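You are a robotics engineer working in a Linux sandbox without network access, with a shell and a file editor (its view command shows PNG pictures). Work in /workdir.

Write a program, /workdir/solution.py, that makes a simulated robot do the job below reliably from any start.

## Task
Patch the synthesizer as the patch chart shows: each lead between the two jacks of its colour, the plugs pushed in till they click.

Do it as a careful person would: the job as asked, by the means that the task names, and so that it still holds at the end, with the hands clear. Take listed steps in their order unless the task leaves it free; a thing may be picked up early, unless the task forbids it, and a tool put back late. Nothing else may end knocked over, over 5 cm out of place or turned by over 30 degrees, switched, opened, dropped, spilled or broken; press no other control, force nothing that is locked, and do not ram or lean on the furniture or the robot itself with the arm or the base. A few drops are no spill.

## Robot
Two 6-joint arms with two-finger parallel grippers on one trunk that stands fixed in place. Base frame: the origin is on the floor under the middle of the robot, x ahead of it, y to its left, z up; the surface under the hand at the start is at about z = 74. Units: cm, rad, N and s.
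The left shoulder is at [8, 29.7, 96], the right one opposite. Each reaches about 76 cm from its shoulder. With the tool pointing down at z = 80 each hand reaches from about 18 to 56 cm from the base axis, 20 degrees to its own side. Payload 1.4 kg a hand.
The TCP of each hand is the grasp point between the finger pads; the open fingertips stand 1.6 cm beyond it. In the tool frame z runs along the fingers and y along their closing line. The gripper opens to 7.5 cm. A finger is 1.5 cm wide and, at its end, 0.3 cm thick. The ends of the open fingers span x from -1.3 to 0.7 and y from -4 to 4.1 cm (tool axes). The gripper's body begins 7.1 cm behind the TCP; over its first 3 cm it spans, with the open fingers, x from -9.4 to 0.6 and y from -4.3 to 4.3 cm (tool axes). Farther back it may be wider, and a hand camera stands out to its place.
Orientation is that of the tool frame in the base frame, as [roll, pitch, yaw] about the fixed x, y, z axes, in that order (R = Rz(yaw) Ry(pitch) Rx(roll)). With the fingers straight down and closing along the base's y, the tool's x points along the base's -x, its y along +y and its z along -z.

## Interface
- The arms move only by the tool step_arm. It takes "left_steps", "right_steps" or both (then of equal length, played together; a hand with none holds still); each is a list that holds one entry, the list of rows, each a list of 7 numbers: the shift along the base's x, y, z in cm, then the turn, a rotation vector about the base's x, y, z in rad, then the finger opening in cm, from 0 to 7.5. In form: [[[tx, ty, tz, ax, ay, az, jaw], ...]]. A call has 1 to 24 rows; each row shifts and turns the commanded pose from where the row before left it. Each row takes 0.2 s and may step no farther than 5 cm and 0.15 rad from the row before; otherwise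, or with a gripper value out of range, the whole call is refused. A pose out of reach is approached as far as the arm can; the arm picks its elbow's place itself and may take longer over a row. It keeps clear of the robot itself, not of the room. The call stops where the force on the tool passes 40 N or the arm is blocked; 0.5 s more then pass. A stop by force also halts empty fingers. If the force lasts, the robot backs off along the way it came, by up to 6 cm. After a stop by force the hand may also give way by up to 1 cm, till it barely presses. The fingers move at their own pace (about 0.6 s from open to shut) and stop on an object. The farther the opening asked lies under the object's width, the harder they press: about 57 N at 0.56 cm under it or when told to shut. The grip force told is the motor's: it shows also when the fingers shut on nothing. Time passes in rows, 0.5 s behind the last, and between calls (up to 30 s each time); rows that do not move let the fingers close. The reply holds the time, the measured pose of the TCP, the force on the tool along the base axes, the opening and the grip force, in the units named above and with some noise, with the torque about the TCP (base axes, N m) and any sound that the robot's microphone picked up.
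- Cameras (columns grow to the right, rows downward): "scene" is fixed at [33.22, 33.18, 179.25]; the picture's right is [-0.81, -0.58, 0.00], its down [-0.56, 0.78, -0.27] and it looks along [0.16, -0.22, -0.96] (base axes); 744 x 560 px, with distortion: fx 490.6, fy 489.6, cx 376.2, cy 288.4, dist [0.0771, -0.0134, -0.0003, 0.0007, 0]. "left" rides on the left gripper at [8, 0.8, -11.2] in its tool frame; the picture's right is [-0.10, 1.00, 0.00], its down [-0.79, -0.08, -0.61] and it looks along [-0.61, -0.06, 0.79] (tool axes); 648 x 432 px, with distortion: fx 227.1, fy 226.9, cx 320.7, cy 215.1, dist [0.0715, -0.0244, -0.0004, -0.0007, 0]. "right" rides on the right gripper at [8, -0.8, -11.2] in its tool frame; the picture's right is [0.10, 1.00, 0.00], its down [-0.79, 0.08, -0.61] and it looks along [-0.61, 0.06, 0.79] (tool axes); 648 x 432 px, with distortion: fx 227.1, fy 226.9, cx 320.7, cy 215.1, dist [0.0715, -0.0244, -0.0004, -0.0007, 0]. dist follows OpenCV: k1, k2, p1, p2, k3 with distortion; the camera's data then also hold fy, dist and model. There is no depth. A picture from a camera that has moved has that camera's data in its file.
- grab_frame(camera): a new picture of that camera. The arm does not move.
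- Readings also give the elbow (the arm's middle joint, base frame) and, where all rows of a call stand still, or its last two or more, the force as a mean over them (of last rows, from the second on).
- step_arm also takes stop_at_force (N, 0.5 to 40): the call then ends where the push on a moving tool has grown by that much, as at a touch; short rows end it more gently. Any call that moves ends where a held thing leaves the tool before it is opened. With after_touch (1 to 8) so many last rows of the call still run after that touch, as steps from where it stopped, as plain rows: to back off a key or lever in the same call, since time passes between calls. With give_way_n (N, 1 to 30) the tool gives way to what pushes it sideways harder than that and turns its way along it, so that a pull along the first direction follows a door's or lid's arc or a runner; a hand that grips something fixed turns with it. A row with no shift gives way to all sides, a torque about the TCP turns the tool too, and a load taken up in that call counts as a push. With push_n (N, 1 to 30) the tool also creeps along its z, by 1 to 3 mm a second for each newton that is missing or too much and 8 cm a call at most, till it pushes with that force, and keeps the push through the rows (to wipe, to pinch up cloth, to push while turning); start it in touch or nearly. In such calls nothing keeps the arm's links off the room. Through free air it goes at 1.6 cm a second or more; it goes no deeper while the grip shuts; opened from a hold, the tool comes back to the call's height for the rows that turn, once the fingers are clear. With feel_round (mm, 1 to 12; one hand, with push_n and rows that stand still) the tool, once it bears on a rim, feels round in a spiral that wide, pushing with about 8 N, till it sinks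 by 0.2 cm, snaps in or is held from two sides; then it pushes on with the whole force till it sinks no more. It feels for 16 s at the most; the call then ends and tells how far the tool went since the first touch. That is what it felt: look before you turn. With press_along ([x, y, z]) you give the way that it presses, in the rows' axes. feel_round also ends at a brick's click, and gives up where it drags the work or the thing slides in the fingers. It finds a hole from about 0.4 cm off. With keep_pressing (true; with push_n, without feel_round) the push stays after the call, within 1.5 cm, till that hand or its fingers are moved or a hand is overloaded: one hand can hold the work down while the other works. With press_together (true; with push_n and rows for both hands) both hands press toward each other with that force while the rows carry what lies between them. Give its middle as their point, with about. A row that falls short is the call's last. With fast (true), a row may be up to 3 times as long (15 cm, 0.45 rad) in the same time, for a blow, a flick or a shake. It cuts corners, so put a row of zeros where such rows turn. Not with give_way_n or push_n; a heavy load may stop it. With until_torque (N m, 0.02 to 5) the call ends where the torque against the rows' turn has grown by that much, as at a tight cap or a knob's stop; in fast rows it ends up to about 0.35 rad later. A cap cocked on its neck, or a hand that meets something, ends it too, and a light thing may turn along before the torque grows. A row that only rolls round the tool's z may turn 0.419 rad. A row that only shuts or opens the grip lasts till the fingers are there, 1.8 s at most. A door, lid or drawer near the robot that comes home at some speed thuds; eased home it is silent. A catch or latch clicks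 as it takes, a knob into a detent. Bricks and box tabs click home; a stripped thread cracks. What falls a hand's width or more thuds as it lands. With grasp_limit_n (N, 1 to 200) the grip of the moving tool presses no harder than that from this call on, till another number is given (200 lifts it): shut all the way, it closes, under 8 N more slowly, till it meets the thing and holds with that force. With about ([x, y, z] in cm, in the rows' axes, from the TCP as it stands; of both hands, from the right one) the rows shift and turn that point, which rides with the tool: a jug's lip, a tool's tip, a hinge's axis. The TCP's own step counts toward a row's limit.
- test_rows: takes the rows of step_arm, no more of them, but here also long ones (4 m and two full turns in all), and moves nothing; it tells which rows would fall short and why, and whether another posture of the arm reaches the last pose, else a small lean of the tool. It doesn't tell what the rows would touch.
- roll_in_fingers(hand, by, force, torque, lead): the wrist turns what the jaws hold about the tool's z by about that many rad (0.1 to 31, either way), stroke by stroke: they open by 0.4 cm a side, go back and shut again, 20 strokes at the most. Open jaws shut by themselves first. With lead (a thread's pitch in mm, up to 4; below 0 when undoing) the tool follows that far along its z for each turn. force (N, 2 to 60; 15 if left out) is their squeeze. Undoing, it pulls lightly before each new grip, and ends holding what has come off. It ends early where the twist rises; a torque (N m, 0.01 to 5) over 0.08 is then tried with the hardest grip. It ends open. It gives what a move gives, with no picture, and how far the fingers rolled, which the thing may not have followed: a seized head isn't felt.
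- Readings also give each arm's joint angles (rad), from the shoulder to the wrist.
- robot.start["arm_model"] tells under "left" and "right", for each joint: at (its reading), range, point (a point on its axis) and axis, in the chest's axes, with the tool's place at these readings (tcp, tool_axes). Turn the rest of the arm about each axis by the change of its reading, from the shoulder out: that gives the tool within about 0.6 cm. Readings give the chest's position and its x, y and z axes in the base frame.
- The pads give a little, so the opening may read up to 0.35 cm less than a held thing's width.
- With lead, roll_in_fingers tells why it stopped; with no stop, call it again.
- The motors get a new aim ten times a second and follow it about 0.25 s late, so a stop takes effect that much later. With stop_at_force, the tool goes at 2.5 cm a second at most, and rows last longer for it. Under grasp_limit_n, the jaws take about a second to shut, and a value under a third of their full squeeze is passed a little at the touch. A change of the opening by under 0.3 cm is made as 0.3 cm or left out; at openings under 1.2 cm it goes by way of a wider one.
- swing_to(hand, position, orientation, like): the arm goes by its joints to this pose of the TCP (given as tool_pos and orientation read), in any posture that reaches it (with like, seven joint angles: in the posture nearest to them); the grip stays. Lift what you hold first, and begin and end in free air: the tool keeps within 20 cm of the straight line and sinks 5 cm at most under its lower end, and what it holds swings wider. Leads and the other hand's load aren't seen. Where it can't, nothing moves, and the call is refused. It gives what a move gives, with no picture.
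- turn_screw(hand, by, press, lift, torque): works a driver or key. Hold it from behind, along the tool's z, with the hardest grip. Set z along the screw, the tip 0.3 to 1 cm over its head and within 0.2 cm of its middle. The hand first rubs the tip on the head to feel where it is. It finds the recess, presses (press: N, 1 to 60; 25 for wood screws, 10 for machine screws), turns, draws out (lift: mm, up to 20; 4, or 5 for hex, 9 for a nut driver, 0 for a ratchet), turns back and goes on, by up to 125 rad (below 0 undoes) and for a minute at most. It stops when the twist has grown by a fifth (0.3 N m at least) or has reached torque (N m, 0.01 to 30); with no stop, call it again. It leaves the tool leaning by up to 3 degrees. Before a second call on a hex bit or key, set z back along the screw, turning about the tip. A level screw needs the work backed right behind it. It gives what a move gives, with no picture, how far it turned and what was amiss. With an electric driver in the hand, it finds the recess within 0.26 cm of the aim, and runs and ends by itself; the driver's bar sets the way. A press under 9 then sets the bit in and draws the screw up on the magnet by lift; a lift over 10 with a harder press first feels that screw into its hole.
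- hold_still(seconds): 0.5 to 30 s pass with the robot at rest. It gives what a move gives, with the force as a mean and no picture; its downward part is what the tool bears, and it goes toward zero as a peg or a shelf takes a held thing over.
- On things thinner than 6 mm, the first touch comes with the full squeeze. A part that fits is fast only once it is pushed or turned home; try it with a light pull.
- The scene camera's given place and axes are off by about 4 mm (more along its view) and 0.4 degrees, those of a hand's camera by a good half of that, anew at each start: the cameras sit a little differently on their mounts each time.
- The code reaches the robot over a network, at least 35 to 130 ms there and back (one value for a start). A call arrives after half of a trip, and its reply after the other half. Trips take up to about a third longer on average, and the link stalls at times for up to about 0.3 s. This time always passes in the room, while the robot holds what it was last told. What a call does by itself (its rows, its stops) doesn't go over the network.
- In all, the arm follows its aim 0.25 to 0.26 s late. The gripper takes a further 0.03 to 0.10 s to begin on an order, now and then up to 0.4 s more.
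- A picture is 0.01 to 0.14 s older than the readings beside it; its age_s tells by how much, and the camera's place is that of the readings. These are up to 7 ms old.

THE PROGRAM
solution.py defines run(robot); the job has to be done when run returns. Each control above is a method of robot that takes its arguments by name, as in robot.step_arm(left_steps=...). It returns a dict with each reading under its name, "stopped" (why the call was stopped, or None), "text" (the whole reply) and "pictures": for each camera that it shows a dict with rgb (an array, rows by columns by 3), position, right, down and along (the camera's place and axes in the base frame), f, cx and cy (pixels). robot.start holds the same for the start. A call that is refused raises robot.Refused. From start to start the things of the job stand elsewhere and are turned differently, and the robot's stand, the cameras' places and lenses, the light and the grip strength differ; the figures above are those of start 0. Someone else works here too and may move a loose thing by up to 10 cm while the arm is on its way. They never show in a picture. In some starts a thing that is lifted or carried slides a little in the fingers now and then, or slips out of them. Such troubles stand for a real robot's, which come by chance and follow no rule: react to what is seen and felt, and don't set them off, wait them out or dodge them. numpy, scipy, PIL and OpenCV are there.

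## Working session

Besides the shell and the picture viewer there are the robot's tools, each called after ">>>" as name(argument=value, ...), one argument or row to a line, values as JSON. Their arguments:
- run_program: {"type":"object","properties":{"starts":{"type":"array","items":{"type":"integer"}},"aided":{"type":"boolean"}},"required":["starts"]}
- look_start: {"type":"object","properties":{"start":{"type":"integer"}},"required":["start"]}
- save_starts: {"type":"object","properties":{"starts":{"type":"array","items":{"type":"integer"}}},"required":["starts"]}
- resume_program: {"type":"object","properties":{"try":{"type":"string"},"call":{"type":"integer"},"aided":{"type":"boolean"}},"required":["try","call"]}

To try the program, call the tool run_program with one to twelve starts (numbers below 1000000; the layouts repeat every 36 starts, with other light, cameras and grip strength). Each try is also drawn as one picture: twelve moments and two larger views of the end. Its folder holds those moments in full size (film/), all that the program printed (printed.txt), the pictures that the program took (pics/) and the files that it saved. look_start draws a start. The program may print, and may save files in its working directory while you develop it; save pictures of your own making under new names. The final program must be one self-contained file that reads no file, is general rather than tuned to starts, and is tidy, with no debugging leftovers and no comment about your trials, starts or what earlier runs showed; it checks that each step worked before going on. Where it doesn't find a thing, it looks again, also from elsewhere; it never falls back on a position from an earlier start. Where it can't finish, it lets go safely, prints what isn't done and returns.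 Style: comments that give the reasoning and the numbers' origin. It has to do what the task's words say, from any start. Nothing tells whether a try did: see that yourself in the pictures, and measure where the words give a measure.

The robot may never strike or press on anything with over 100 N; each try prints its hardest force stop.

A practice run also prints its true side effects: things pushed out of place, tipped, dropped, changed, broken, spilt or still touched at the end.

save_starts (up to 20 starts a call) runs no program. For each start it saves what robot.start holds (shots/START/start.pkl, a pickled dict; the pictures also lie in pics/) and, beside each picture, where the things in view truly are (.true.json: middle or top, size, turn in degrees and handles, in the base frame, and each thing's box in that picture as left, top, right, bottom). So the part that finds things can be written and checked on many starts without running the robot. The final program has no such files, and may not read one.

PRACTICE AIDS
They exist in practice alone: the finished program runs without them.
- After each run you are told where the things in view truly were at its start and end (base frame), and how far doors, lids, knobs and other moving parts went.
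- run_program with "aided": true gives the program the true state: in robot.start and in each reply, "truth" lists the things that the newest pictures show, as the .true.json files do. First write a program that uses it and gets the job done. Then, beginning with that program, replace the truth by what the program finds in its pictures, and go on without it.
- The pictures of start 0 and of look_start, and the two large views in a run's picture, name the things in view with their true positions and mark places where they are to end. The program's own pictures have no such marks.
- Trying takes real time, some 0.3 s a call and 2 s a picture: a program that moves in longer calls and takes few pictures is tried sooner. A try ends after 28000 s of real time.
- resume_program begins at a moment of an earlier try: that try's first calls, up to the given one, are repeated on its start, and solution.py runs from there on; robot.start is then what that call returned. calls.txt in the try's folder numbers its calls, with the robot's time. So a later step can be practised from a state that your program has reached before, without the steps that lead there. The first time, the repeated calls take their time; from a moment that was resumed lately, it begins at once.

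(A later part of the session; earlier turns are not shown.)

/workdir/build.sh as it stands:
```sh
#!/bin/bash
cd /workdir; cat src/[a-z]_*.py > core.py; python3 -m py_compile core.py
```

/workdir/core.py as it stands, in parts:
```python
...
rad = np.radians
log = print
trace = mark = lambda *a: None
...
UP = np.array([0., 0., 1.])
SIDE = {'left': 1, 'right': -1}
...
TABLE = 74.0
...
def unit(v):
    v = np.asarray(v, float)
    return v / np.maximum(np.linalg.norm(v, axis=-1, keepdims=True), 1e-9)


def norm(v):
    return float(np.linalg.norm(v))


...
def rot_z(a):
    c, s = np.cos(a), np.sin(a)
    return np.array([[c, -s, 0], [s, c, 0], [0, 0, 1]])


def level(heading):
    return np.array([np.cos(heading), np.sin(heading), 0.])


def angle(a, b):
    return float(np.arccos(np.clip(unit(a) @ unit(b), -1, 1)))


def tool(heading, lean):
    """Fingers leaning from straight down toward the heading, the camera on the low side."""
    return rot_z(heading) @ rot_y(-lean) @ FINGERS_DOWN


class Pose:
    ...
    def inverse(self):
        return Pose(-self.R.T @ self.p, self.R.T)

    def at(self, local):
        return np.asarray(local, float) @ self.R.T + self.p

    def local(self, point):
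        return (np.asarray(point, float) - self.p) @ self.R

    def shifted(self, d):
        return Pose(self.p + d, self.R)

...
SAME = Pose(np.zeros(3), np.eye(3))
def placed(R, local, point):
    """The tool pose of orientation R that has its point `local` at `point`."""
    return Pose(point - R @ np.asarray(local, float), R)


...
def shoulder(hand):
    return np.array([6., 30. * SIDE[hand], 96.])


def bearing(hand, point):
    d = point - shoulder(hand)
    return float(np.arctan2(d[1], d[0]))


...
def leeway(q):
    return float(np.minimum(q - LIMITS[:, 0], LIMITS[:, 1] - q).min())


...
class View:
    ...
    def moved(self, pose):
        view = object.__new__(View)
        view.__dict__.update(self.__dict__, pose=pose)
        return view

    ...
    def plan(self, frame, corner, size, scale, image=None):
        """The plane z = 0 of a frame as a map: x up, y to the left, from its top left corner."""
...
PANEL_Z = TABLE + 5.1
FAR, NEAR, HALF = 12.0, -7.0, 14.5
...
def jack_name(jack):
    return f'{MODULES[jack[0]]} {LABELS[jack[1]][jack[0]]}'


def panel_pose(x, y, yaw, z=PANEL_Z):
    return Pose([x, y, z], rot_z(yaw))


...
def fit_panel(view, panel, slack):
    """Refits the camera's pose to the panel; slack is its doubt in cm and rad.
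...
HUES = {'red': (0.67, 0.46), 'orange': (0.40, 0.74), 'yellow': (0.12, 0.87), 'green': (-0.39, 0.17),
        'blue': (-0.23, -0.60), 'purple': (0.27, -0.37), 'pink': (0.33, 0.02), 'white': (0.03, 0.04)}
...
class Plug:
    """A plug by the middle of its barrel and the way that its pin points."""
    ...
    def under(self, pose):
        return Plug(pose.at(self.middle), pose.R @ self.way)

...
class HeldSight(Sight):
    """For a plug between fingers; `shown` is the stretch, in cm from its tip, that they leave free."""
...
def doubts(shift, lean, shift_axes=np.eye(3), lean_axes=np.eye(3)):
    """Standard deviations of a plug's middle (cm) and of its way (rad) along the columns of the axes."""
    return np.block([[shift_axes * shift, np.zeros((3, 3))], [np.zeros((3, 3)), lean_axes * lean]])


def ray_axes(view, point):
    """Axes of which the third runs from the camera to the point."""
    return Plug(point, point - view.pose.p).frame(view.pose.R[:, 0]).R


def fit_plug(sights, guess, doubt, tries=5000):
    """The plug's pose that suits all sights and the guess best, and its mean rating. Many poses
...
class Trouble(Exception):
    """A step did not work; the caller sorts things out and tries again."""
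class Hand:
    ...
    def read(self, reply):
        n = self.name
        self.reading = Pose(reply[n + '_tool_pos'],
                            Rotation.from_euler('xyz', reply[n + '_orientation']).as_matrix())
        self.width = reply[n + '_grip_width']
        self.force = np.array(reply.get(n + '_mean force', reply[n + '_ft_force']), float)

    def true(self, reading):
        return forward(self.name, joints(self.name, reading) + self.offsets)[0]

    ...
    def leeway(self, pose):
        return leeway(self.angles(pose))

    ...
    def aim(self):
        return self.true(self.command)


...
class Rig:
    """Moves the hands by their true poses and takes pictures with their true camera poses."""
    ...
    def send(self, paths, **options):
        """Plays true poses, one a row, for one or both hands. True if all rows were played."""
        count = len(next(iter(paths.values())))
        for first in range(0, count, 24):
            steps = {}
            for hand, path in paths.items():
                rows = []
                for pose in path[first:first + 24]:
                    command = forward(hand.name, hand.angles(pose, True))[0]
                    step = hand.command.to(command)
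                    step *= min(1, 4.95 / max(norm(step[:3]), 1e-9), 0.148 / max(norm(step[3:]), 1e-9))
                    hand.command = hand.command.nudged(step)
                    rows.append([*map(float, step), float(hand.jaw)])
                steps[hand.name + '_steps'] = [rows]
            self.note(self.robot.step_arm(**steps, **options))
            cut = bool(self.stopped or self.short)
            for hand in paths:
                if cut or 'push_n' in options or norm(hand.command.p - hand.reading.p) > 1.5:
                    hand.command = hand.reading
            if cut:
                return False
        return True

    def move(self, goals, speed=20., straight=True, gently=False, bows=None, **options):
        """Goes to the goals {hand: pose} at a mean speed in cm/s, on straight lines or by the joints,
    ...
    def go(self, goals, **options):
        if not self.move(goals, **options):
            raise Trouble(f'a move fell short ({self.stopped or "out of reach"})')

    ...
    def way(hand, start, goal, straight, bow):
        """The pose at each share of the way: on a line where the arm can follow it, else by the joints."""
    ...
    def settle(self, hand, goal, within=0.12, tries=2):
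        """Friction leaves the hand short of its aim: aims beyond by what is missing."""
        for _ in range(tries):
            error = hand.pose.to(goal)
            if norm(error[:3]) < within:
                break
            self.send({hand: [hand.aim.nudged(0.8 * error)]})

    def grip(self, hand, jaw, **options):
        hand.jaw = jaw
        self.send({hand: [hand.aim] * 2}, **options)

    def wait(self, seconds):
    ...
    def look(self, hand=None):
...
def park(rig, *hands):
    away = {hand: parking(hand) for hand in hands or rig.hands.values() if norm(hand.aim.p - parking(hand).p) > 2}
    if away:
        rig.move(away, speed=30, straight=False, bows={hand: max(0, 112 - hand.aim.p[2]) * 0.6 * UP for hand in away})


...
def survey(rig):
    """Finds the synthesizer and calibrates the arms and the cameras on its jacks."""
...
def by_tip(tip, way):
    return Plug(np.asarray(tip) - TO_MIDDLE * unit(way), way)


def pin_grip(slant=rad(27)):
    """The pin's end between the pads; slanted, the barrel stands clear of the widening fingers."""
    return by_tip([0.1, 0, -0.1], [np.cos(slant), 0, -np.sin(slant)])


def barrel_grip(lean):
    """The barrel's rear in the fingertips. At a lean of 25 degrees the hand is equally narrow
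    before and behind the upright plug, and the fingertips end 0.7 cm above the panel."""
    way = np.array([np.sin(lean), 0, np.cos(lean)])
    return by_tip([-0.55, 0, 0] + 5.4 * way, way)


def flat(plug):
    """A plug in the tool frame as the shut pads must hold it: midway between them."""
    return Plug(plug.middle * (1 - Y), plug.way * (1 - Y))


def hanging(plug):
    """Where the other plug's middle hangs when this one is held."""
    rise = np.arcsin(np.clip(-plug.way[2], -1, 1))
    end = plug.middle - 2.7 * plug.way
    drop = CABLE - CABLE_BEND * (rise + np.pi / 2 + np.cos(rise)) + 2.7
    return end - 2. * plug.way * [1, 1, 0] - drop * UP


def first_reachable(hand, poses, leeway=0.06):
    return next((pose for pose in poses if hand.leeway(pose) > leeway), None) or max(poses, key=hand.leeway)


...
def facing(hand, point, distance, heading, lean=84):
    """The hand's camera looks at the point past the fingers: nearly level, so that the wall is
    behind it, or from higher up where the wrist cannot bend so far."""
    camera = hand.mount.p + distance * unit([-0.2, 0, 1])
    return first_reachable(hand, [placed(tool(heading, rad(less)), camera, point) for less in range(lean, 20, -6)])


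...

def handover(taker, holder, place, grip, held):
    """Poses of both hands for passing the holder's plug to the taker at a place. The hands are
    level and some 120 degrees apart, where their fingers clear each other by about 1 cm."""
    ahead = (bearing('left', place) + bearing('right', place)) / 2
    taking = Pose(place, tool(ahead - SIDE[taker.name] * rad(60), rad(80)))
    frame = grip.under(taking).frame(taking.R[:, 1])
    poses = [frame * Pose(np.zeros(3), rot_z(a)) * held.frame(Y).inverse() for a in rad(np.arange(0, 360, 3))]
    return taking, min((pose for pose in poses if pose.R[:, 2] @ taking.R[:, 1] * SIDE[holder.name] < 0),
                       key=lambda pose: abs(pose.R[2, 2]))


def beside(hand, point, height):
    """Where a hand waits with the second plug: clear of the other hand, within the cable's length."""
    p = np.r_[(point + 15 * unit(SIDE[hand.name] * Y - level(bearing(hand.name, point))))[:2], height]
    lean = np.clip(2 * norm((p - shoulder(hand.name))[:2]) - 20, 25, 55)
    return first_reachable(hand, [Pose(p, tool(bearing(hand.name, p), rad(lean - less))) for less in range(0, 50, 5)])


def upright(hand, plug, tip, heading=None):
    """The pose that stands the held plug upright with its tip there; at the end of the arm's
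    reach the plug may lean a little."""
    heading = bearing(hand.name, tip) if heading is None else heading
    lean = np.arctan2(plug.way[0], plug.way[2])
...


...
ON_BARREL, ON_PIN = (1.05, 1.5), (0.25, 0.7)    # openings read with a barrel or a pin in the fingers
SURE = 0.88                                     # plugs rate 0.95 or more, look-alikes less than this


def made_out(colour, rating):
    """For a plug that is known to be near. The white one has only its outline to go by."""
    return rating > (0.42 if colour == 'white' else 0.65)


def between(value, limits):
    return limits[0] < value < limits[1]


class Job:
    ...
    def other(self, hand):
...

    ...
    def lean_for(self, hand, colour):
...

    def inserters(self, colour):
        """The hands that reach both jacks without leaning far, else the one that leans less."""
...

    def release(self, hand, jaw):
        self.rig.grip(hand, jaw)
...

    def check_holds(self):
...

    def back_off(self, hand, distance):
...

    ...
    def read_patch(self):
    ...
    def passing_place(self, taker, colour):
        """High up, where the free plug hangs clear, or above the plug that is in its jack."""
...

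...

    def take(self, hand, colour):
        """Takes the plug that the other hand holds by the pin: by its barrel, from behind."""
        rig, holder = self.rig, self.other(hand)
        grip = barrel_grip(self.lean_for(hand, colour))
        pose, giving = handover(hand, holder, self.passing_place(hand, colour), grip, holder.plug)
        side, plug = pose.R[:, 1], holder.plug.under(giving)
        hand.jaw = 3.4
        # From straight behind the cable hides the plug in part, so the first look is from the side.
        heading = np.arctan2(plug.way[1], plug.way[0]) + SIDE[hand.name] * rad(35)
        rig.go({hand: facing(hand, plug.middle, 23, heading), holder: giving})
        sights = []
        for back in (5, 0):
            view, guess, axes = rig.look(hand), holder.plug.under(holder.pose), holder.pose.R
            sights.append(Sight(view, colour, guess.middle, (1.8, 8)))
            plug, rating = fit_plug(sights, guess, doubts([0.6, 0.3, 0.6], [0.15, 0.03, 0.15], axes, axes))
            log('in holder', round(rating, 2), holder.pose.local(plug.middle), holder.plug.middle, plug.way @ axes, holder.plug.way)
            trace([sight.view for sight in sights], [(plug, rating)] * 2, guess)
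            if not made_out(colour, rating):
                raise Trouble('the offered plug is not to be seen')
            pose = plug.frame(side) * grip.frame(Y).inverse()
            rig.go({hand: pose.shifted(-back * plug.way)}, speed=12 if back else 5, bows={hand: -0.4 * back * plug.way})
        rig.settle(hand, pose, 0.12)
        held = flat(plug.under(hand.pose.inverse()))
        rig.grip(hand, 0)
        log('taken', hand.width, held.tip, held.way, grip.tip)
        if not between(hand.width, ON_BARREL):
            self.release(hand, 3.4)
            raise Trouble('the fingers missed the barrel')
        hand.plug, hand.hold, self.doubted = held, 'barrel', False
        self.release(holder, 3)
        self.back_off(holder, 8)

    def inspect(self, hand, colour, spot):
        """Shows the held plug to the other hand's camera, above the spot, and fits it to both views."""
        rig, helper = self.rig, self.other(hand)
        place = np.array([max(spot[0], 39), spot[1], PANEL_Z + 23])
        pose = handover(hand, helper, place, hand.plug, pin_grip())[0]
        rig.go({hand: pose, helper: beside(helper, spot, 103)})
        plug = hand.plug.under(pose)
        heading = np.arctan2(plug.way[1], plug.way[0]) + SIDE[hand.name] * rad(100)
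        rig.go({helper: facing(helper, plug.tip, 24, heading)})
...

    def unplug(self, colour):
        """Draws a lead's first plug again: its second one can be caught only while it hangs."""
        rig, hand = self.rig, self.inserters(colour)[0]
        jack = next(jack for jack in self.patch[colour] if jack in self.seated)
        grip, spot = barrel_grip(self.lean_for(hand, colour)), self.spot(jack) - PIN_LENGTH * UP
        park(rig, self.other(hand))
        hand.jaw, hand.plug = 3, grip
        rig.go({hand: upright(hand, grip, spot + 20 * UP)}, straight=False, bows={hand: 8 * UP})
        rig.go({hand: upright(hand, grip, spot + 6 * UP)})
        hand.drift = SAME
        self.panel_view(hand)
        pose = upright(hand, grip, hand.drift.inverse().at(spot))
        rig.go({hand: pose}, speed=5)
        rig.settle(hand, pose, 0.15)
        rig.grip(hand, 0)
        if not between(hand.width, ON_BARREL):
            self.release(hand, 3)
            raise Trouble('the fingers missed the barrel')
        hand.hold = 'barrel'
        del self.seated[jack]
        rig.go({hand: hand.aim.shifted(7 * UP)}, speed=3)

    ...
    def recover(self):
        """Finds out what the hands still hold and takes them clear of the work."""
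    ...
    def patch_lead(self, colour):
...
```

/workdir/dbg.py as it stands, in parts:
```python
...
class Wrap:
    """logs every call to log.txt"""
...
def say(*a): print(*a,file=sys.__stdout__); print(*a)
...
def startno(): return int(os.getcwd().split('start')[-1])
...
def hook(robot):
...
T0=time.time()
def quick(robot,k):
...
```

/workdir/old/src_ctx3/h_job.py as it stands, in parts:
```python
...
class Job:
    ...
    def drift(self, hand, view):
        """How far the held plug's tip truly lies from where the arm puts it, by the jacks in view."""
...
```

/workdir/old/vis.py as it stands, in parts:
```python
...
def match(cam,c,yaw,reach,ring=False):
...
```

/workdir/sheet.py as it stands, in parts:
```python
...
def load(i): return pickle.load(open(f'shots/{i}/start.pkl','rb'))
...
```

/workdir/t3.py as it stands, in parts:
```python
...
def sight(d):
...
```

View /workdir/v/a.jpg

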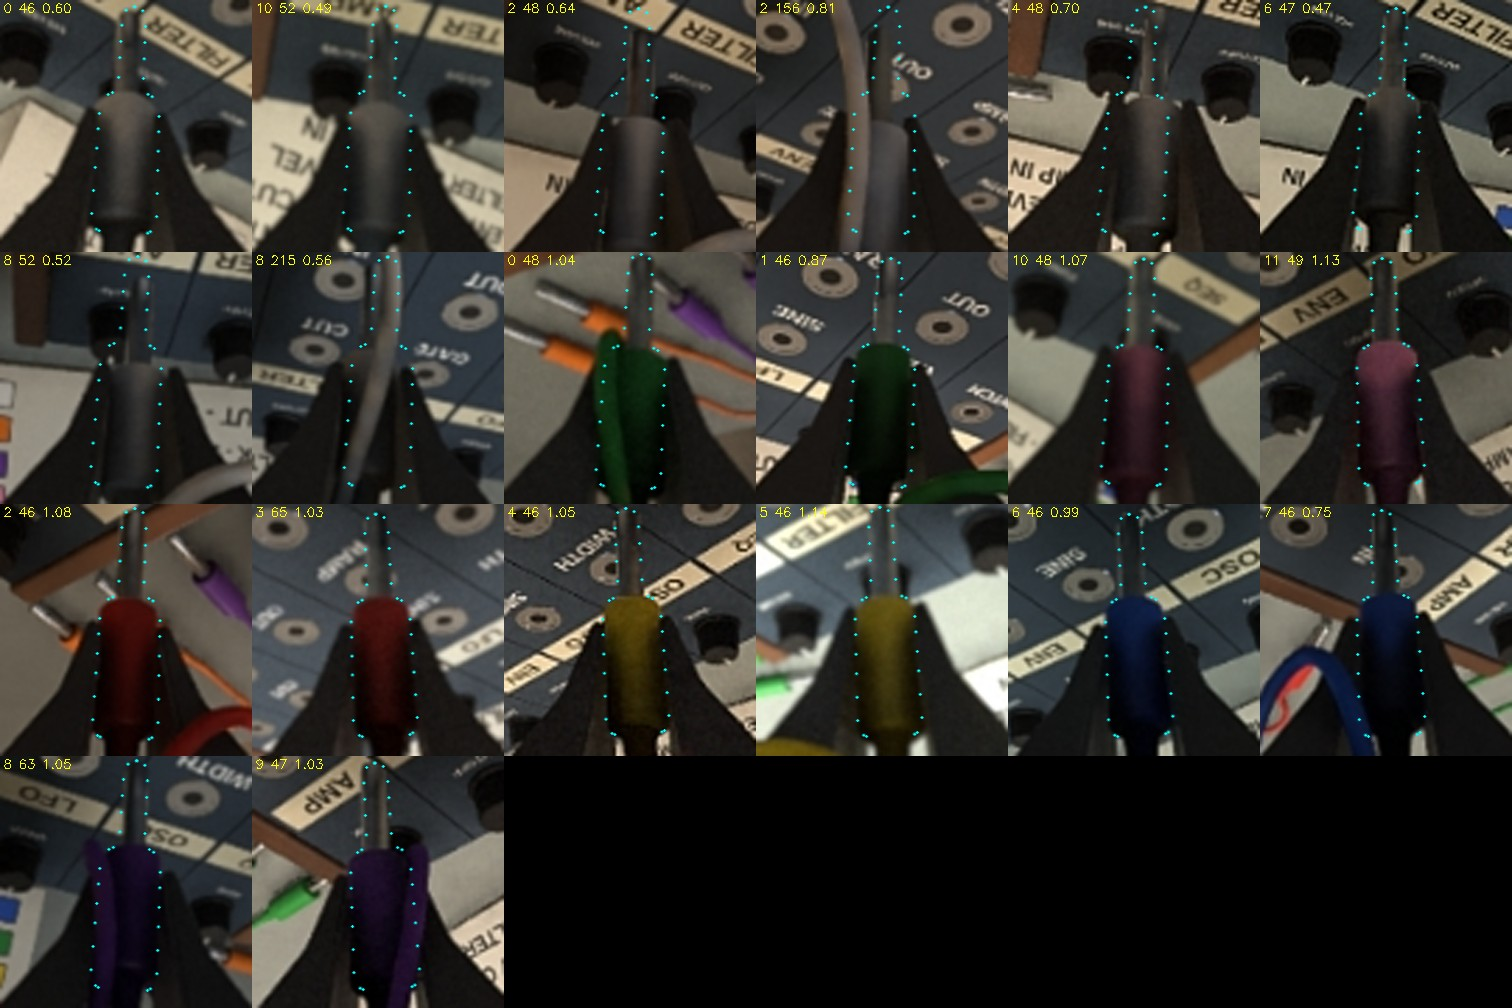

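```bash
cd /workdir && cat dry.py; python3 - <<'E'
import pickle
s=pickle.load(open('/workdir/synths.pkl','rb')); print(type(s),len(s),list(s.items())[:2] if isinstance(s,dict) else s[:2])
E
ls shots | tr '\n' ' '; python3 -c "
import json;print(json.dumps(json.load(open('/workdir/shots/5/pics/000_scene.true.json')))[:1500])"; grep -h "stopped': '" runs/024_start6/log.txt | cut -c1-300 | sort | uniq | head -5
```

```text
# kinematic check of parking etc. without the simulator
from dbg import *
from core import *
from scipy.spatial.transform import Rotation as Ro
class Fake:
    def __init__(s,k):
        s.start=pickle.load(open(f'shots/{k}/start.pkl','rb')); s.state={k:v for k,v in s.start.items() if k!='pictures'}; s.state['stopped']=None; s.t=0; s.trail=[]
    def step_arm(s,**kw):
        for n in ('left','right'):
            if n+'_steps' in kw:
                p=Pose(s.state[n+'_tool_pos'],Ro.from_euler('xyz',s.state[n+'_orientation']).as_matrix())
                for r in kw[n+'_steps'][0]:
                    p=p.nudged(np.array(r[:6])); s.trail.append((n,p))
                    if leeway(joints(n,p))<-0.005: print('LIMIT',n,p.p,joints(n,p))
                s.state[n+'_tool_pos']=p.p; s.state[n+'_orientation']=Ro.from_matrix(p.R).as_euler('xyz'); rows=len(kw[n+'_steps'][0])
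        s.t+=0.2*rows+0.6
        return s.state
if __name__=='__main__':
    r=Fake(0); rig=Rig(r); precal(rig,0); park(rig); print(r.t,[p.p.round() for n,p in r.trail if n=='right'][::2]); r.trail=[]
    R=rig.hands['right']; rig.go({R:Pose([42,-23,84],tool(2,0))},straight=False,bows={R:12*UP}); print(r.t,[p.p.round() for n,p in r.trail if n=='right'][::2])
<class 'dict'> 36 [(0, (array([46.93706881,  0.11295846, 79.1       ]), np.float64(-0.13962634015954636))), (1, (array([ 40.95127706, -30.34505181,  79.1       ]), np.float64(-0.03490658503988659)))]
0 1 10 11 12 13 14 15 16 17 18 19 2 20 21 22 23 24 25 26 27 28 29 3 30 31 32 33 34 35 4 5 6 7 8 9 {"time_s": 0.0, "things": [{"name": "red patch lead", "centre": [54.0, -30.5, 74.3], "corners": [[51.9, -25.0, 74.7], [51.4, -34.8, 74.2], [57.8, -32.8, 74.2], [56.0, -24.3, 74.7]], "top_z": 74.7, "box": [489, 404, 541, 469]}, {"name": "red plug", "centre": [51.3, -21.6, 74.7], "size": [1.4, 1.4, 7.2], "yaw": -15.0, "tilt": 90, "foot_top_z": [74.0, 75.4], "box": [463, 388, 491, 419]}, {"name": "red plug", "centre": [55.5, -21.0, 74.7], "size": [1.4, 1.4, 7.2], "yaw": -13.0, "tilt": 90, "foot_top_z": [74.0, 75.4], "box": [480, 374, 507, 405]}, {"name": "yellow patch lead", "centre": [40.4, 23.9, 74.3], "corners": [[35.8, 18.8, 74.7], [39.6, 17.0, 74.7], [44.1, 28.2, 74.2], [41.3, 29.2, 74.2]], "top_z": 74.7, "box": [304, 212, 328, 265]}, {"name": "yellow plug", "centre": [34.3, 15.7, 74.7], "size": [1.4, 1.4, 7.2], "yaw": -64.0, "tilt": 90, "foot_top_z": [74.0, 75.4], "box": [304, 265, 311, 298]}, {"name": "yellow plug", "centre": [38.2, 13.9, 74.7], "size": [1.4, 1.4, 7.2], "yaw": -160.0, "tilt": 90, "foot_top_z": [74.0, 75.4], "box": [324, 264, 332, 297]}, {"name": "green patch lead", "centre": [65.5, -26.3, 74.3], "corners":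 [[62.3, -30.9, 74.2], [65.0, -31.7, 74.2], [69.7, -20.9, 74.7], [65.7, -19.5, 74.7]], "top_z": 74.7, "box": [532, 354, 570, 422]}, {"name": "green plug", "centre": [66.9, -16.3, 74.7], "size": [1.4, 1.4, 7.2], "yaw": -49.0, "tilt": 90, "foot_top_z": [74.0, 75.4], "box": [523, 323, 536, 358]}, {"name": "green plug", "centre": [70.9, -17.7, 74.7], "size":
  #119 164.2 r:[46.02, -12.14, 80.91] F[1.4, 0.7, 7.0] w1.29 {'push_n': 5, 'press_along': [0, 0, -1]} {'stopped': 'stopped in row 4 (right hand): the force on the tool passed its limit at 40 N (the readings are from after the stop); the commande', 'stops so far': '1, the hardest at 40 N', 'stopped i
```

```bash
cd /workdir && python3 - <<'E'
s=open('src/e_rig.py').read()
s=s.replace('''            for hand in paths:
                if cut or 'push_n' in options or norm(hand.command.p - hand.reading.p) > 1.5:
                    hand.command = hand.reading
''','''            for hand in paths:
                if cut or norm(hand.command.p - hand.reading.p) > 1.5 and 'push_n' not in options:
                    hand.command = hand.reading
''')
s=s.replace('''    def grip(self, hand, jaw, **options):
        hand.jaw = jaw
        self.send({hand: [hand.aim] * 2}, **options)
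''','''    def grip(self, hand, jaw):
        hand.jaw = jaw
        self.send({hand: [hand.aim] * 2})

    def press(self, hand, force, rows):
        """Pushes straight down; the robot then leaves its aim below the hand, by 1 cm for 15 N."""
        self.send({hand: [hand.aim] * rows}, push_n=force, press_along=[0, 0, -1])
        if not self.stopped:
            hand.command = hand.command.shifted((hand.reading.p[2] - hand.command.p[2] - force / 15) * UP)
''')
open('src/e_rig.py','w').write(s)

s=open('src/g_plan.py').read()
a=s.index('def handover'); b=s.index('def beside')
s=s[:a]+'''def handover(taker, holder, place, grip, held):
    """Poses of both hands for passing the holder's plug to the taker near a place. The hands are
    level and some 120 degrees apart, where their fingers clear each other by about 1 cm."""
    plans = []
    for away in (0, 3, 6, -3):
        for swing in rad([0, 12, -12, 24, -24]):
            spot = place + away * unit([1, -place[1] / 20, 0])
            ahead = (bearing('left', spot) + bearing('right', spot)) / 2 + swing
            taking = Pose(spot, tool(ahead - SIDE[taker.name] * rad(60), rad(80)))
            frame = grip.under(taking).frame(taking.R[:, 1])
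            poses = [frame * Pose(np.zeros(3), rot_z(a)) * held.frame(Y).inverse() for a in rad(np.arange(0, 360, 3))]
            giving = min((pose for pose in poses if pose.R[:, 2] @ taking.R[:, 1] * SIDE[holder.name] < 0),
                         key=lambda pose: abs(pose.R[2, 2]))
            room = min(hand.leeway(pose.shifted(-back * pose.R[:, 2]))
                       for hand, pose in ((taker, taking), (holder, giving)) for back in (0, 6))
            if room > 0.12:
                return taking, giving
            plans.append((room, taking, giving))
    return max(plans, key=lambda plan: plan[0])[1:]


'''+s[b:]
s=s.replace('''def hanging(plug):''','''def pivot_doubts(plug, axes):
    """A plug that is held by its pin may have been swivelled by its cable, about the fingers' y."""
    doubt, swivel = doubts([0.5, 0.35, 0.5], [0, 0.04, 0], axes, axes), 0.35 * np.cross(axes[:, 1], plug.way)
    doubt[:, 3] = np.r_[-4 * swivel, swivel]
    return doubt


def hanging(plug):''')
open('src/g_plan.py','w').write(s)

s=open('src/h_job.py').read()
a=s.index('    def take(self'); b=s.index('    def unplug')
s=s[:a]+'''    def take(self, hand, colour):
        """Takes the plug that the other hand holds by the pin: by its barrel, from behind."""
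        rig, holder = self.rig, self.other(hand)
        grip = barrel_grip(self.lean_for(hand, colour))
        hand.jaw = 3.4
        for _ in range(2):
            pose, giving = handover(hand, holder, self.passing_place(hand, colour), grip, holder.plug)
            plug = holder.plug.under(giving)
            # From straight behind the cable hides the plug in part, so the first look is from the side.
            heading = np.arctan2(plug.way[1], plug.way[0]) + SIDE[hand.name] * rad(35)
            rig.go({hand: facing(hand, plug.middle, 23, heading), holder: giving})
            guess = holder.plug.under(holder.pose)
            sights = [HeldSight(rig.look(hand), colour, guess.middle, (2.5, 8))]
            plug = self.offered(sights, guess, holder)
            if angle(plug.way, guess.way) < rad(16):
                break
            holder.plug = flat(plug.under(holder.pose.inverse()))
        side = pose.R[:, 1]
        pose = plug.frame(side) * grip.frame(Y).inverse()
        rig.go({hand: pose.shifted(-5 * plug.way)}, speed=12, bows={hand: -2 * plug.way})
        sights.append(HeldSight(rig.look(hand), colour, guess.middle, (2.5, 8)))
        plug = self.offered(sights, guess, holder)
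        pose = plug.frame(side) * grip.frame(Y).inverse()
        rig.go({hand: pose}, speed=5)
        rig.settle(hand, pose, 0.12)
        held = flat(plug.under(hand.pose.inverse()))
        rig.grip(hand, 0)
        log('taken', hand.width, held.tip, held.way, grip.tip)
        if not between(hand.width, ON_BARREL):
            self.release(hand, 3.4)
            self.back_off(hand, 6)
            raise Trouble('the fingers missed the barrel')
        hand.plug, hand.hold, self.doubted = held, 'barrel', False
        self.release(holder, 3)
        self.back_off(holder, 8)
        self.follow_slide(hand, colour, rig.look(hand))

    def offered(self, sights, guess, holder):
        plug, rating = fit_plug(sights, guess, pivot_doubts(guess, holder.pose.R), 8000)
        log('in holder', round(rating, 2), holder.pose.local(plug.middle), holder.plug.middle, plug.way @ holder.pose.R, holder.plug.way)
        trace([sights[-1].view], [(plug, rating)], guess)
        if rating < HELD:
            raise Trouble('the offered plug is not to be seen')
        return plug

    def follow_slide(self, hand, colour, view):
        """Corrects the held plug's place across the camera's line of sight, where it shows clearly."""
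        guess = hand.plug.under(view.tool)
        plug, rating = fit_plug([HeldSight(view, colour, guess.middle, (0, 6.2))], guess,
                                doubts([0.3, 0.12, 0], [0, 0, 0], ray_axes(view, guess.middle)), 500)
        trace([view], [(plug, rating)], guess)
        log('slide', round(rating, 2), (plug.middle - guess.middle) @ view.tool.R)
        if rating > HELD:
            hand.plug = plug.under(view.tool.inverse())

    def inspect(self, hand, colour, spot):
        """Shows the held plug to the other hand's camera, above the spot, and fits it to both views."""
        rig, helper = self.rig, self.other(hand)
        place = np.array([max(spot[0], 39), spot[1], PANEL_Z + 23])
        pose = handover(hand, helper, place, hand.plug, pin_grip())[0]
        rig.go({hand: pose, helper: beside(helper, spot, 103)})
        plug = hand.plug.under(pose)
        heading = np.arctan2(plug.way[1], plug.way[0]) + SIDE[hand.name] * rad(100)
        rig.go({helper: facing(helper, plug.tip, 24, heading)})
        views, guess, axes = [rig.look(hand), rig.look(helper)], hand.plug.under(hand.pose), hand.pose.R
        plug, rating = fit_plug([HeldSight(view, colour, guess.middle, (0, 3.8)) for view in views], guess,
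                                doubts([0.5, 0.1, 0.5], [0.2, 0.02, 0.2], axes, axes))
        trace(views, [(plug, rating)] * len(views), guess)
        log('inspected', round(rating, 2), hand.pose.local(plug.tip), hand.plug.tip, plug.way @ axes, hand.plug.way)
        if made_out(colour, rating):
            hand.plug = flat(plug.under(hand.pose.inverse()))
        self.follow_slide(hand, colour, views[0])
        rig.go({helper: beside(helper, spot, 103)})

    # ------------------------------------------------------------ plugging in

    def panel_view(self, hand):
        """A picture of the hand's camera, its pose set right by the jacks in view."""
        view = self.rig.look(hand)
        seen = fit_panel(view, self.panel, (0.5, 0.02))
        if seen:
            hand.drift = seen[0].pose * view.pose.inverse()
        log('drift', len(seen[1]) if seen else 'no panel', hand.drift.at(hand.pose.p) - hand.pose.p)
        view = view.moved(hand.drift * view.pose)
        view.tool = hand.drift * view.tool
        return view

    def push(self, hand):
        """Pushes the plug down, and harder as long as it sinks. True once it has clicked."""
        top = hand.pose.p[2]
        for force in (10, 20, 28, 30):
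            before = hand.pose.p[2]
            self.rig.press(hand, force, 7)
            log('push', force, round(top - hand.pose.p[2], 2))
            if 'snap' in self.rig.heard:
                return True
            self.check_holds()
            if self.rig.stopped or force > 10 and before - hand.pose.p[2] < 0.3 and top - hand.pose.p[2] < 1.5:
                break
        return False

    def push_anew(self, hand, tip):
        """A plug that is well in stands by itself. If it goes no farther, the fingertips have met
        the panel or a cable, or it is wedged askew: the fingers take it anew and higher up."""
        rig = self.rig
        standing = by_tip(hand.drift.inverse().at(tip), -UP)
        rig.press(hand, 1, 4)
        rig.grip(hand, 2.2)
        pose = hand.pose.shifted(0.6 * UP)
        rig.go({hand: pose}, speed=3)
        rig.settle(hand, pose, 0.15)
        hand.plug = flat(standing.under(hand.pose.inverse()))
        rig.grip(hand, 0)
        self.check_holds()
        rig.press(hand, 28, 12)
        log('pushed again', rig.heard)
        return 'snap' in rig.heard

    def peck(self, hand, colour, spot):
        """Sets the tip down on the jack till it goes in. True once it has clicked.
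        Each descent is long and straight, as friction makes the tip wander where a joint turns back."""
        rig, outward = self.rig, rot_z(bearing(hand.name, spot))
        overshoot = outward @ [0.1, 0, 0]    # the arm yields outward as it bears on the panel
        hand.drift = SAME
        for offset in PECKS:
            target = spot + outward @ [*offset, 0]
            rig.go({hand: upright(hand, hand.plug, hand.drift.inverse().at(target + 4 * UP))}, speed=10)
            for height in (2, 0.5):
                view = self.panel_view(hand)
                if height == 2:
                    self.follow_slide(hand, colour, view)
                error = target - overshoot + height * UP - view.tool.at(hand.plug.tip)
                rig.go({hand: hand.aim.shifted(error)}, speed=5)
            if self.push(hand):
                log('PECK snap', offset, ((hand.drift * hand.pose).at(hand.plug.tip) - spot) @ outward)
                return True
            view = self.panel_view(hand)
            tip = view.tool.at(hand.plug.tip)
            depth = spot[2] - tip[2]
            log('PECK', offset, (tip - spot) @ outward, 'last error', error @ outward)
            if depth > 1.2:
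                if self.push_anew(hand, spot - depth * UP):
                    return True
                continue
            # The tip lies on the panel, which tells what the camera can't: its place along the line of sight.
            overshoot += 0.6 * (tip - target) * [1, 1, 0]
            ray = tip - view.pose.p
            hand.plug = Plug(hand.plug.middle + ray * depth / ray[2] @ view.tool.R, hand.plug.way)
        return False

    def insert(self, hand, colour):
        rig, helper = self.rig, self.other(hand)
        jack = max((jack for jack in self.patch[colour] if jack not in self.seated),
                   key=lambda jack: norm(self.spot(jack) - shoulder(hand.name)))
        spot, heading = self.spot(jack), bearing(hand.name, self.spot(jack))
        if hand.pose.p[2] > 115:
            rig.go({hand: Pose(spot + 45 * UP - 4 * level(heading), tool(heading, rad(80))), helper: beside(helper, spot, 113)})
            rig.go({hand: placed(tool(heading, rad(50)), hand.plug.tip, spot + 17 * UP), helper: beside(helper, spot, 103)})
        elif self.doubted:
            self.inspect(hand, colour, spot)
        aside = beside(helper, spot, 96) if helper.hold else beside(helper, spot + 12 * SIDE[helper.name] * Y, 106)
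        rig.go({hand: upright(hand, hand.plug, spot + 9 * UP), helper: aside})
        self.doubted = True
        if not self.peck(hand, colour, spot):
            raise Trouble(f'the plug does not click into {jack_name(jack)}')
        self.seated[jack], self.doubted = colour, False
        rig.press(hand, 1, 4)
        self.release(hand, 2.8)
        rig.go({hand: hand.aim.shifted(7 * UP)}, speed=10)

'''+s[b:]
s=s.replace('''look-alikes less than this
''','''look-alikes less than this
HELD = 0.85                                     # the same for a plug between fingers
# Where the tip is set down, outward and to the left of the jack's middle; the hole draws it in from 0.2 cm.
PECKS = [(0, 0), (0, 0), (-0.2, 0), (0.2, 0), (0, 0.2), (0, -0.2), (-0.45, 0), (0.45, 0)]
''')
s+='''
    # ------------------------------------------------------------ the whole patch

    def put_down(self):
        """Lays what the hands hold on the table beside the synthesizer, or on it if the lead is too short."""
        rig = self.rig
        for hand in sorted(self.hands, key=lambda hand: hand.pose.p[2]):
            if not hand.hold:
                continue
            spot = self.panel.at([2, SIDE[hand.name] * (HALF + 7), TABLE - PANEL_Z])
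            pose = upright(hand, Plug(hand.plug.middle, [0.2, 0, 1]), spot + 2 * UP)
            rig.move({hand: pose.shifted(12 * UP)})
            rig.move({hand: pose}, speed=5, stop_at_force=15)
            self.release(hand, 4)
            rig.move({hand: hand.aim.shifted(12 * UP)})

    def open_leads(self):
        """Near rows first: the hand leans toward the robot, over the plugs that are already in."""
        left = [colour for colour, jacks in self.patch.items() if not all(jack in self.seated for jack in jacks)]
        return sorted(left, key=lambda colour: -sum(row for _, row in self.patch[colour]))

    def prepare(self):
        for last in (False, False, True):
            try:
                self.panel = survey(self.rig)
                self.patch = self.read_patch()
                return
            except Trouble as trouble:
                if last:
                    raise
                print(f'{trouble}; looking again')

    def patch_all(self):
        for _ in range(3):
            for colour in self.open_leads():
                try:
                    self.patch_lead(colour)
                except Trouble:
                    self.recover()
                    self.put_down()


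def run(robot):
    job = Job(Rig(robot))
    try:
        job.prepare()
        job.patch_all()
    except (Trouble, robot.Refused) as trouble:
        print(f'stopped: {trouble}')
    park(job.rig)
    if not job.patch:
        print('not done: no lead is patched')
    for colour in job.open_leads():
        print(f'not done: the {colour} lead,', ' to '.join(jack_name(jack) for jack in job.patch[colour]))
'''
open('src/h_job.py','w').write(s)
E
./build.sh; cat > y6.py <<'E'
from dbg import *
from core import *
import itertools
class H(Hand):
    def __init__(s,n,k):
        s.name=n; s.offsets,s.mount=pickle.load(open(f'cal{k}.pkl','rb'))[1][n]
patch=dict(red=[(0,0),(1,2)],yellow=[(0,1),(3,0)],green=[(0,2),(2,2)],blue=[(1,1),(4,1)],pink=[(1,0),(2,0)],purple=[(2,1),(4,0)],orange=[(3,1),(5,2)],white=[(5,0),(4,2)])
bad={}; n=0; moved=[]
for i,(x,y,yaw) in enumerate(itertools.product((36,43,50),(-18,-6,6),(-15,15))):
    job=object.__new__(Job); job.hands=[H('left',i%12),H('right',i%12)]; job.panel=panel_pose(x,y,rad(yaw)); job.patch=patch
    for c in patch:
        for hand in job.inserters(c):
            holder=[h for h in job.hands if h is not hand][0]; grip=barrel_grip(job.lean_for(hand,c))
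            far=max(patch[c],key=lambda j:norm(job.spot(j)-shoulder(hand.name)))
            for seated in ({},{far:c}):
              for slant in (10,27,45):
                job.seated=seated; place=job.passing_place(hand,c); held=pin_grip(rad(slant))
                pose,giving=handover(hand,holder,place,grip,held); plug=held.under(giving); n+=1
                heading=np.arctan2(plug.way[1],plug.way[0])+SIDE[hand.name]*rad(35)
                spot=job.spot([j for j in patch[c] if j!=far][0] if seated else far); hd=bearing(hand.name,spot)
                T=dict(take=(hand,pose),back=(hand,pose.shifted(-5*plug.way)),give=(holder,giving),off=(holder,giving.shifted(-8*giving.R[:,2])),face=(hand,facing(hand,plug.middle,23,heading)),up9=(hand,upright(hand,grip,spot+9*UP)),
                  aside=(holder,beside(holder,spot+12*SIDE[holder.name]*Y,106) if seated else beside(holder,spot,96)))
                if not seated: T.update(a=(hand,Pose(spot+45*UP-4*level(hd),tool(hd,rad(80)))),b=(hand,placed(tool(hd,rad(50)),grip.tip,spot+17*UP)),c=(holder,beside(holder,spot,113)),d=(holder,beside(holder,spot,103)))
                if seated: moved.append(norm(plug.middle-2.7*plug.way-job.spot(far)-4.2*UP))
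                for k,(h,p) in T.items():
                    if h.leeway(p)<0.03: bad.setdefault(k,[]).append((x,y,yaw,c,hand.name[0],len(seated),slant,round(h.leeway(p),2)))
print(n,np.percentile(moved,[50,90,100]))
for k,v in bad.items(): print(k,len(v),v[::max(1,len(v)//6)])
E
python3 y6.py
```

```text
1314 [18.43 19.04 22.32]
c 63 [(36, -18, -15, 'green', 'l', 0, 10, 0.0), (36, -6, -15, 'blue', 'l', 0, 27, -0.02), (36, -6, 15, 'green', 'l', 0, 45, -0.01), (36, 6, -15, 'orange', 'l', 0, 10, -0.05), (36, 6, 15, 'green', 'r', 0, 27, -0.09), (43, -6, -15, 'orange', 'l', 0, 45, -0.03), (50, -18, 15, 'white', 'r', 0, 10, -0.22)]
give 1 [(50, -18, 15, 'white', 'r', 1, 45, -0.22)]
off 1 [(50, -18, 15, 'white', 'r', 1, 45, -0.22)]
```

```bash
cd /workdir && python3 - <<'E'
s=open('src/g_plan.py').read()
s=s.replace('''    for away in (0, 3, 6, -3):
        for swing in rad([0, 12, -12, 24, -24]):
            spot = place + away * unit([1, -place[1] / 20, 0])
''','''    for out, inward in ((0, 0), (2, 2), (4, 4), (-4, 4), (-6, 8)):
        for swing in rad([0, 12, -12, 24, -24]):
            spot = place + [out, -inward * np.clip(place[1] / 15, -1, 1), 0]
''')
s=s.replace('''    return first_reachable(hand, [Pose(p, tool(bearing(hand.name, p), rad(lean - less))) for less in range(0, 50, 5)])''',
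'''    return first_reachable(hand, [Pose(p, tool(bearing(hand.name, p), rad(lean + more)))
                                  for more in sorted(range(-45, 50, 5), key=abs)])''')
open('src/g_plan.py','w').write(s)
E
./build.sh; python3 y6.py; cat > y7.py <<'E'
from dbg import *
from core import *
import json
class H(Hand):
    def __init__(s,n,k):
        s.name=n; s.offsets,s.mount=pickle.load(open(f'cal{k}.pkl','rb'))[1][n]
for k in range(36):
    T=json.load(open(f'shots/{k}/pics/000_scene.true.json'))['things']
    if k==5: print([ (t['name'],t['centre'],t.get('yaw')) for t in T if 'orange' in t['name'] or 'plug' not in t['name'] and 'lead' not in t['name']])
    for c in HUES:
        P=[t for t in T if t['name']==c+' plug']
        d=[min(norm((np.array(t['centre'])-shoulder(h))[:2]) for h in SIDE) for t in P]
        if d and min(d)>57: print(k,c,np.round(d),[t['centre'] for t in P])
E
python3 y7.py
```

```text
1314 [18.43 19.01 23.45]
off 1 [(36, -6, 15, 'white', 'l', 1, 45, 0.02)]
0 green [58. 62.] [[63.2, -21.3, 74.7], [67.3, -20.2, 74.7]]
4 green [57. 61.] [[62.3, -20.0, 74.7], [66.4, -19.3, 74.7]]
[]
5 green [62. 66.] [[66.9, -16.3, 74.7], [70.9, -17.7, 74.7]]
12 green [58. 62.] [[63.4, -33.7, 74.7], [67.5, -33.3, 74.7]]
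34 green [58. 61.] [[62.9, -38.8, 74.7], [66.4, -41.1, 74.7]]
```

```bash
cd /workdir && cat > solution.py <<'E'
import sys; sys.path.insert(0,'/workdir')
from dbg import *
from core import *
FIRST='white green white red white yellow white blue orange purple white pink'.split()
def run(robot):
    k=startno(); robot=Wrap(robot); hook(robot); job=quick(robot,k)
    try: job.patch_lead(FIRST[k])
    except Trouble as e: say('gave up',e); job.recover(); job.put_down()
    say('done',robot.t,round(time.time()-T0))
E
cat > ev.sh <<'E'
#!/bin/bash
# events only
for d in "$@"; do echo -n "== ${d##*start}"
grep -E "^STATE|lead:|^PECK|^pushed|^caught|^inspected|stopped': '[^s]|force on|heard': '[^s]|out of reach|not done|^stopped|again" $d/log.txt | awk '/^STATE/{if($2!=c){printf "\n[%s #%s t%d] ",substr($2,1,3),$3,$(NF-2)}; c=$2; n=$3; next} /^caught/{if($2<0.45)printf "c%s ",$2; next} /^PECK snap/{printf "S "; next} /^PECK/{printf "p"; next} /^  #/{s=$0; sub(/.*(stopped|heard|out of reach)/,"",s); match($0,/(heard|stopped|out of reach).*/); printf "<%s %s> ",$1,substr($0,RSTART,70); next} {s=$0; gsub(/ +/," ",s); printf "<#%s %s> ",n,substr(s,1,70)}'; echo; done
E
```

```text
(no output)
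```

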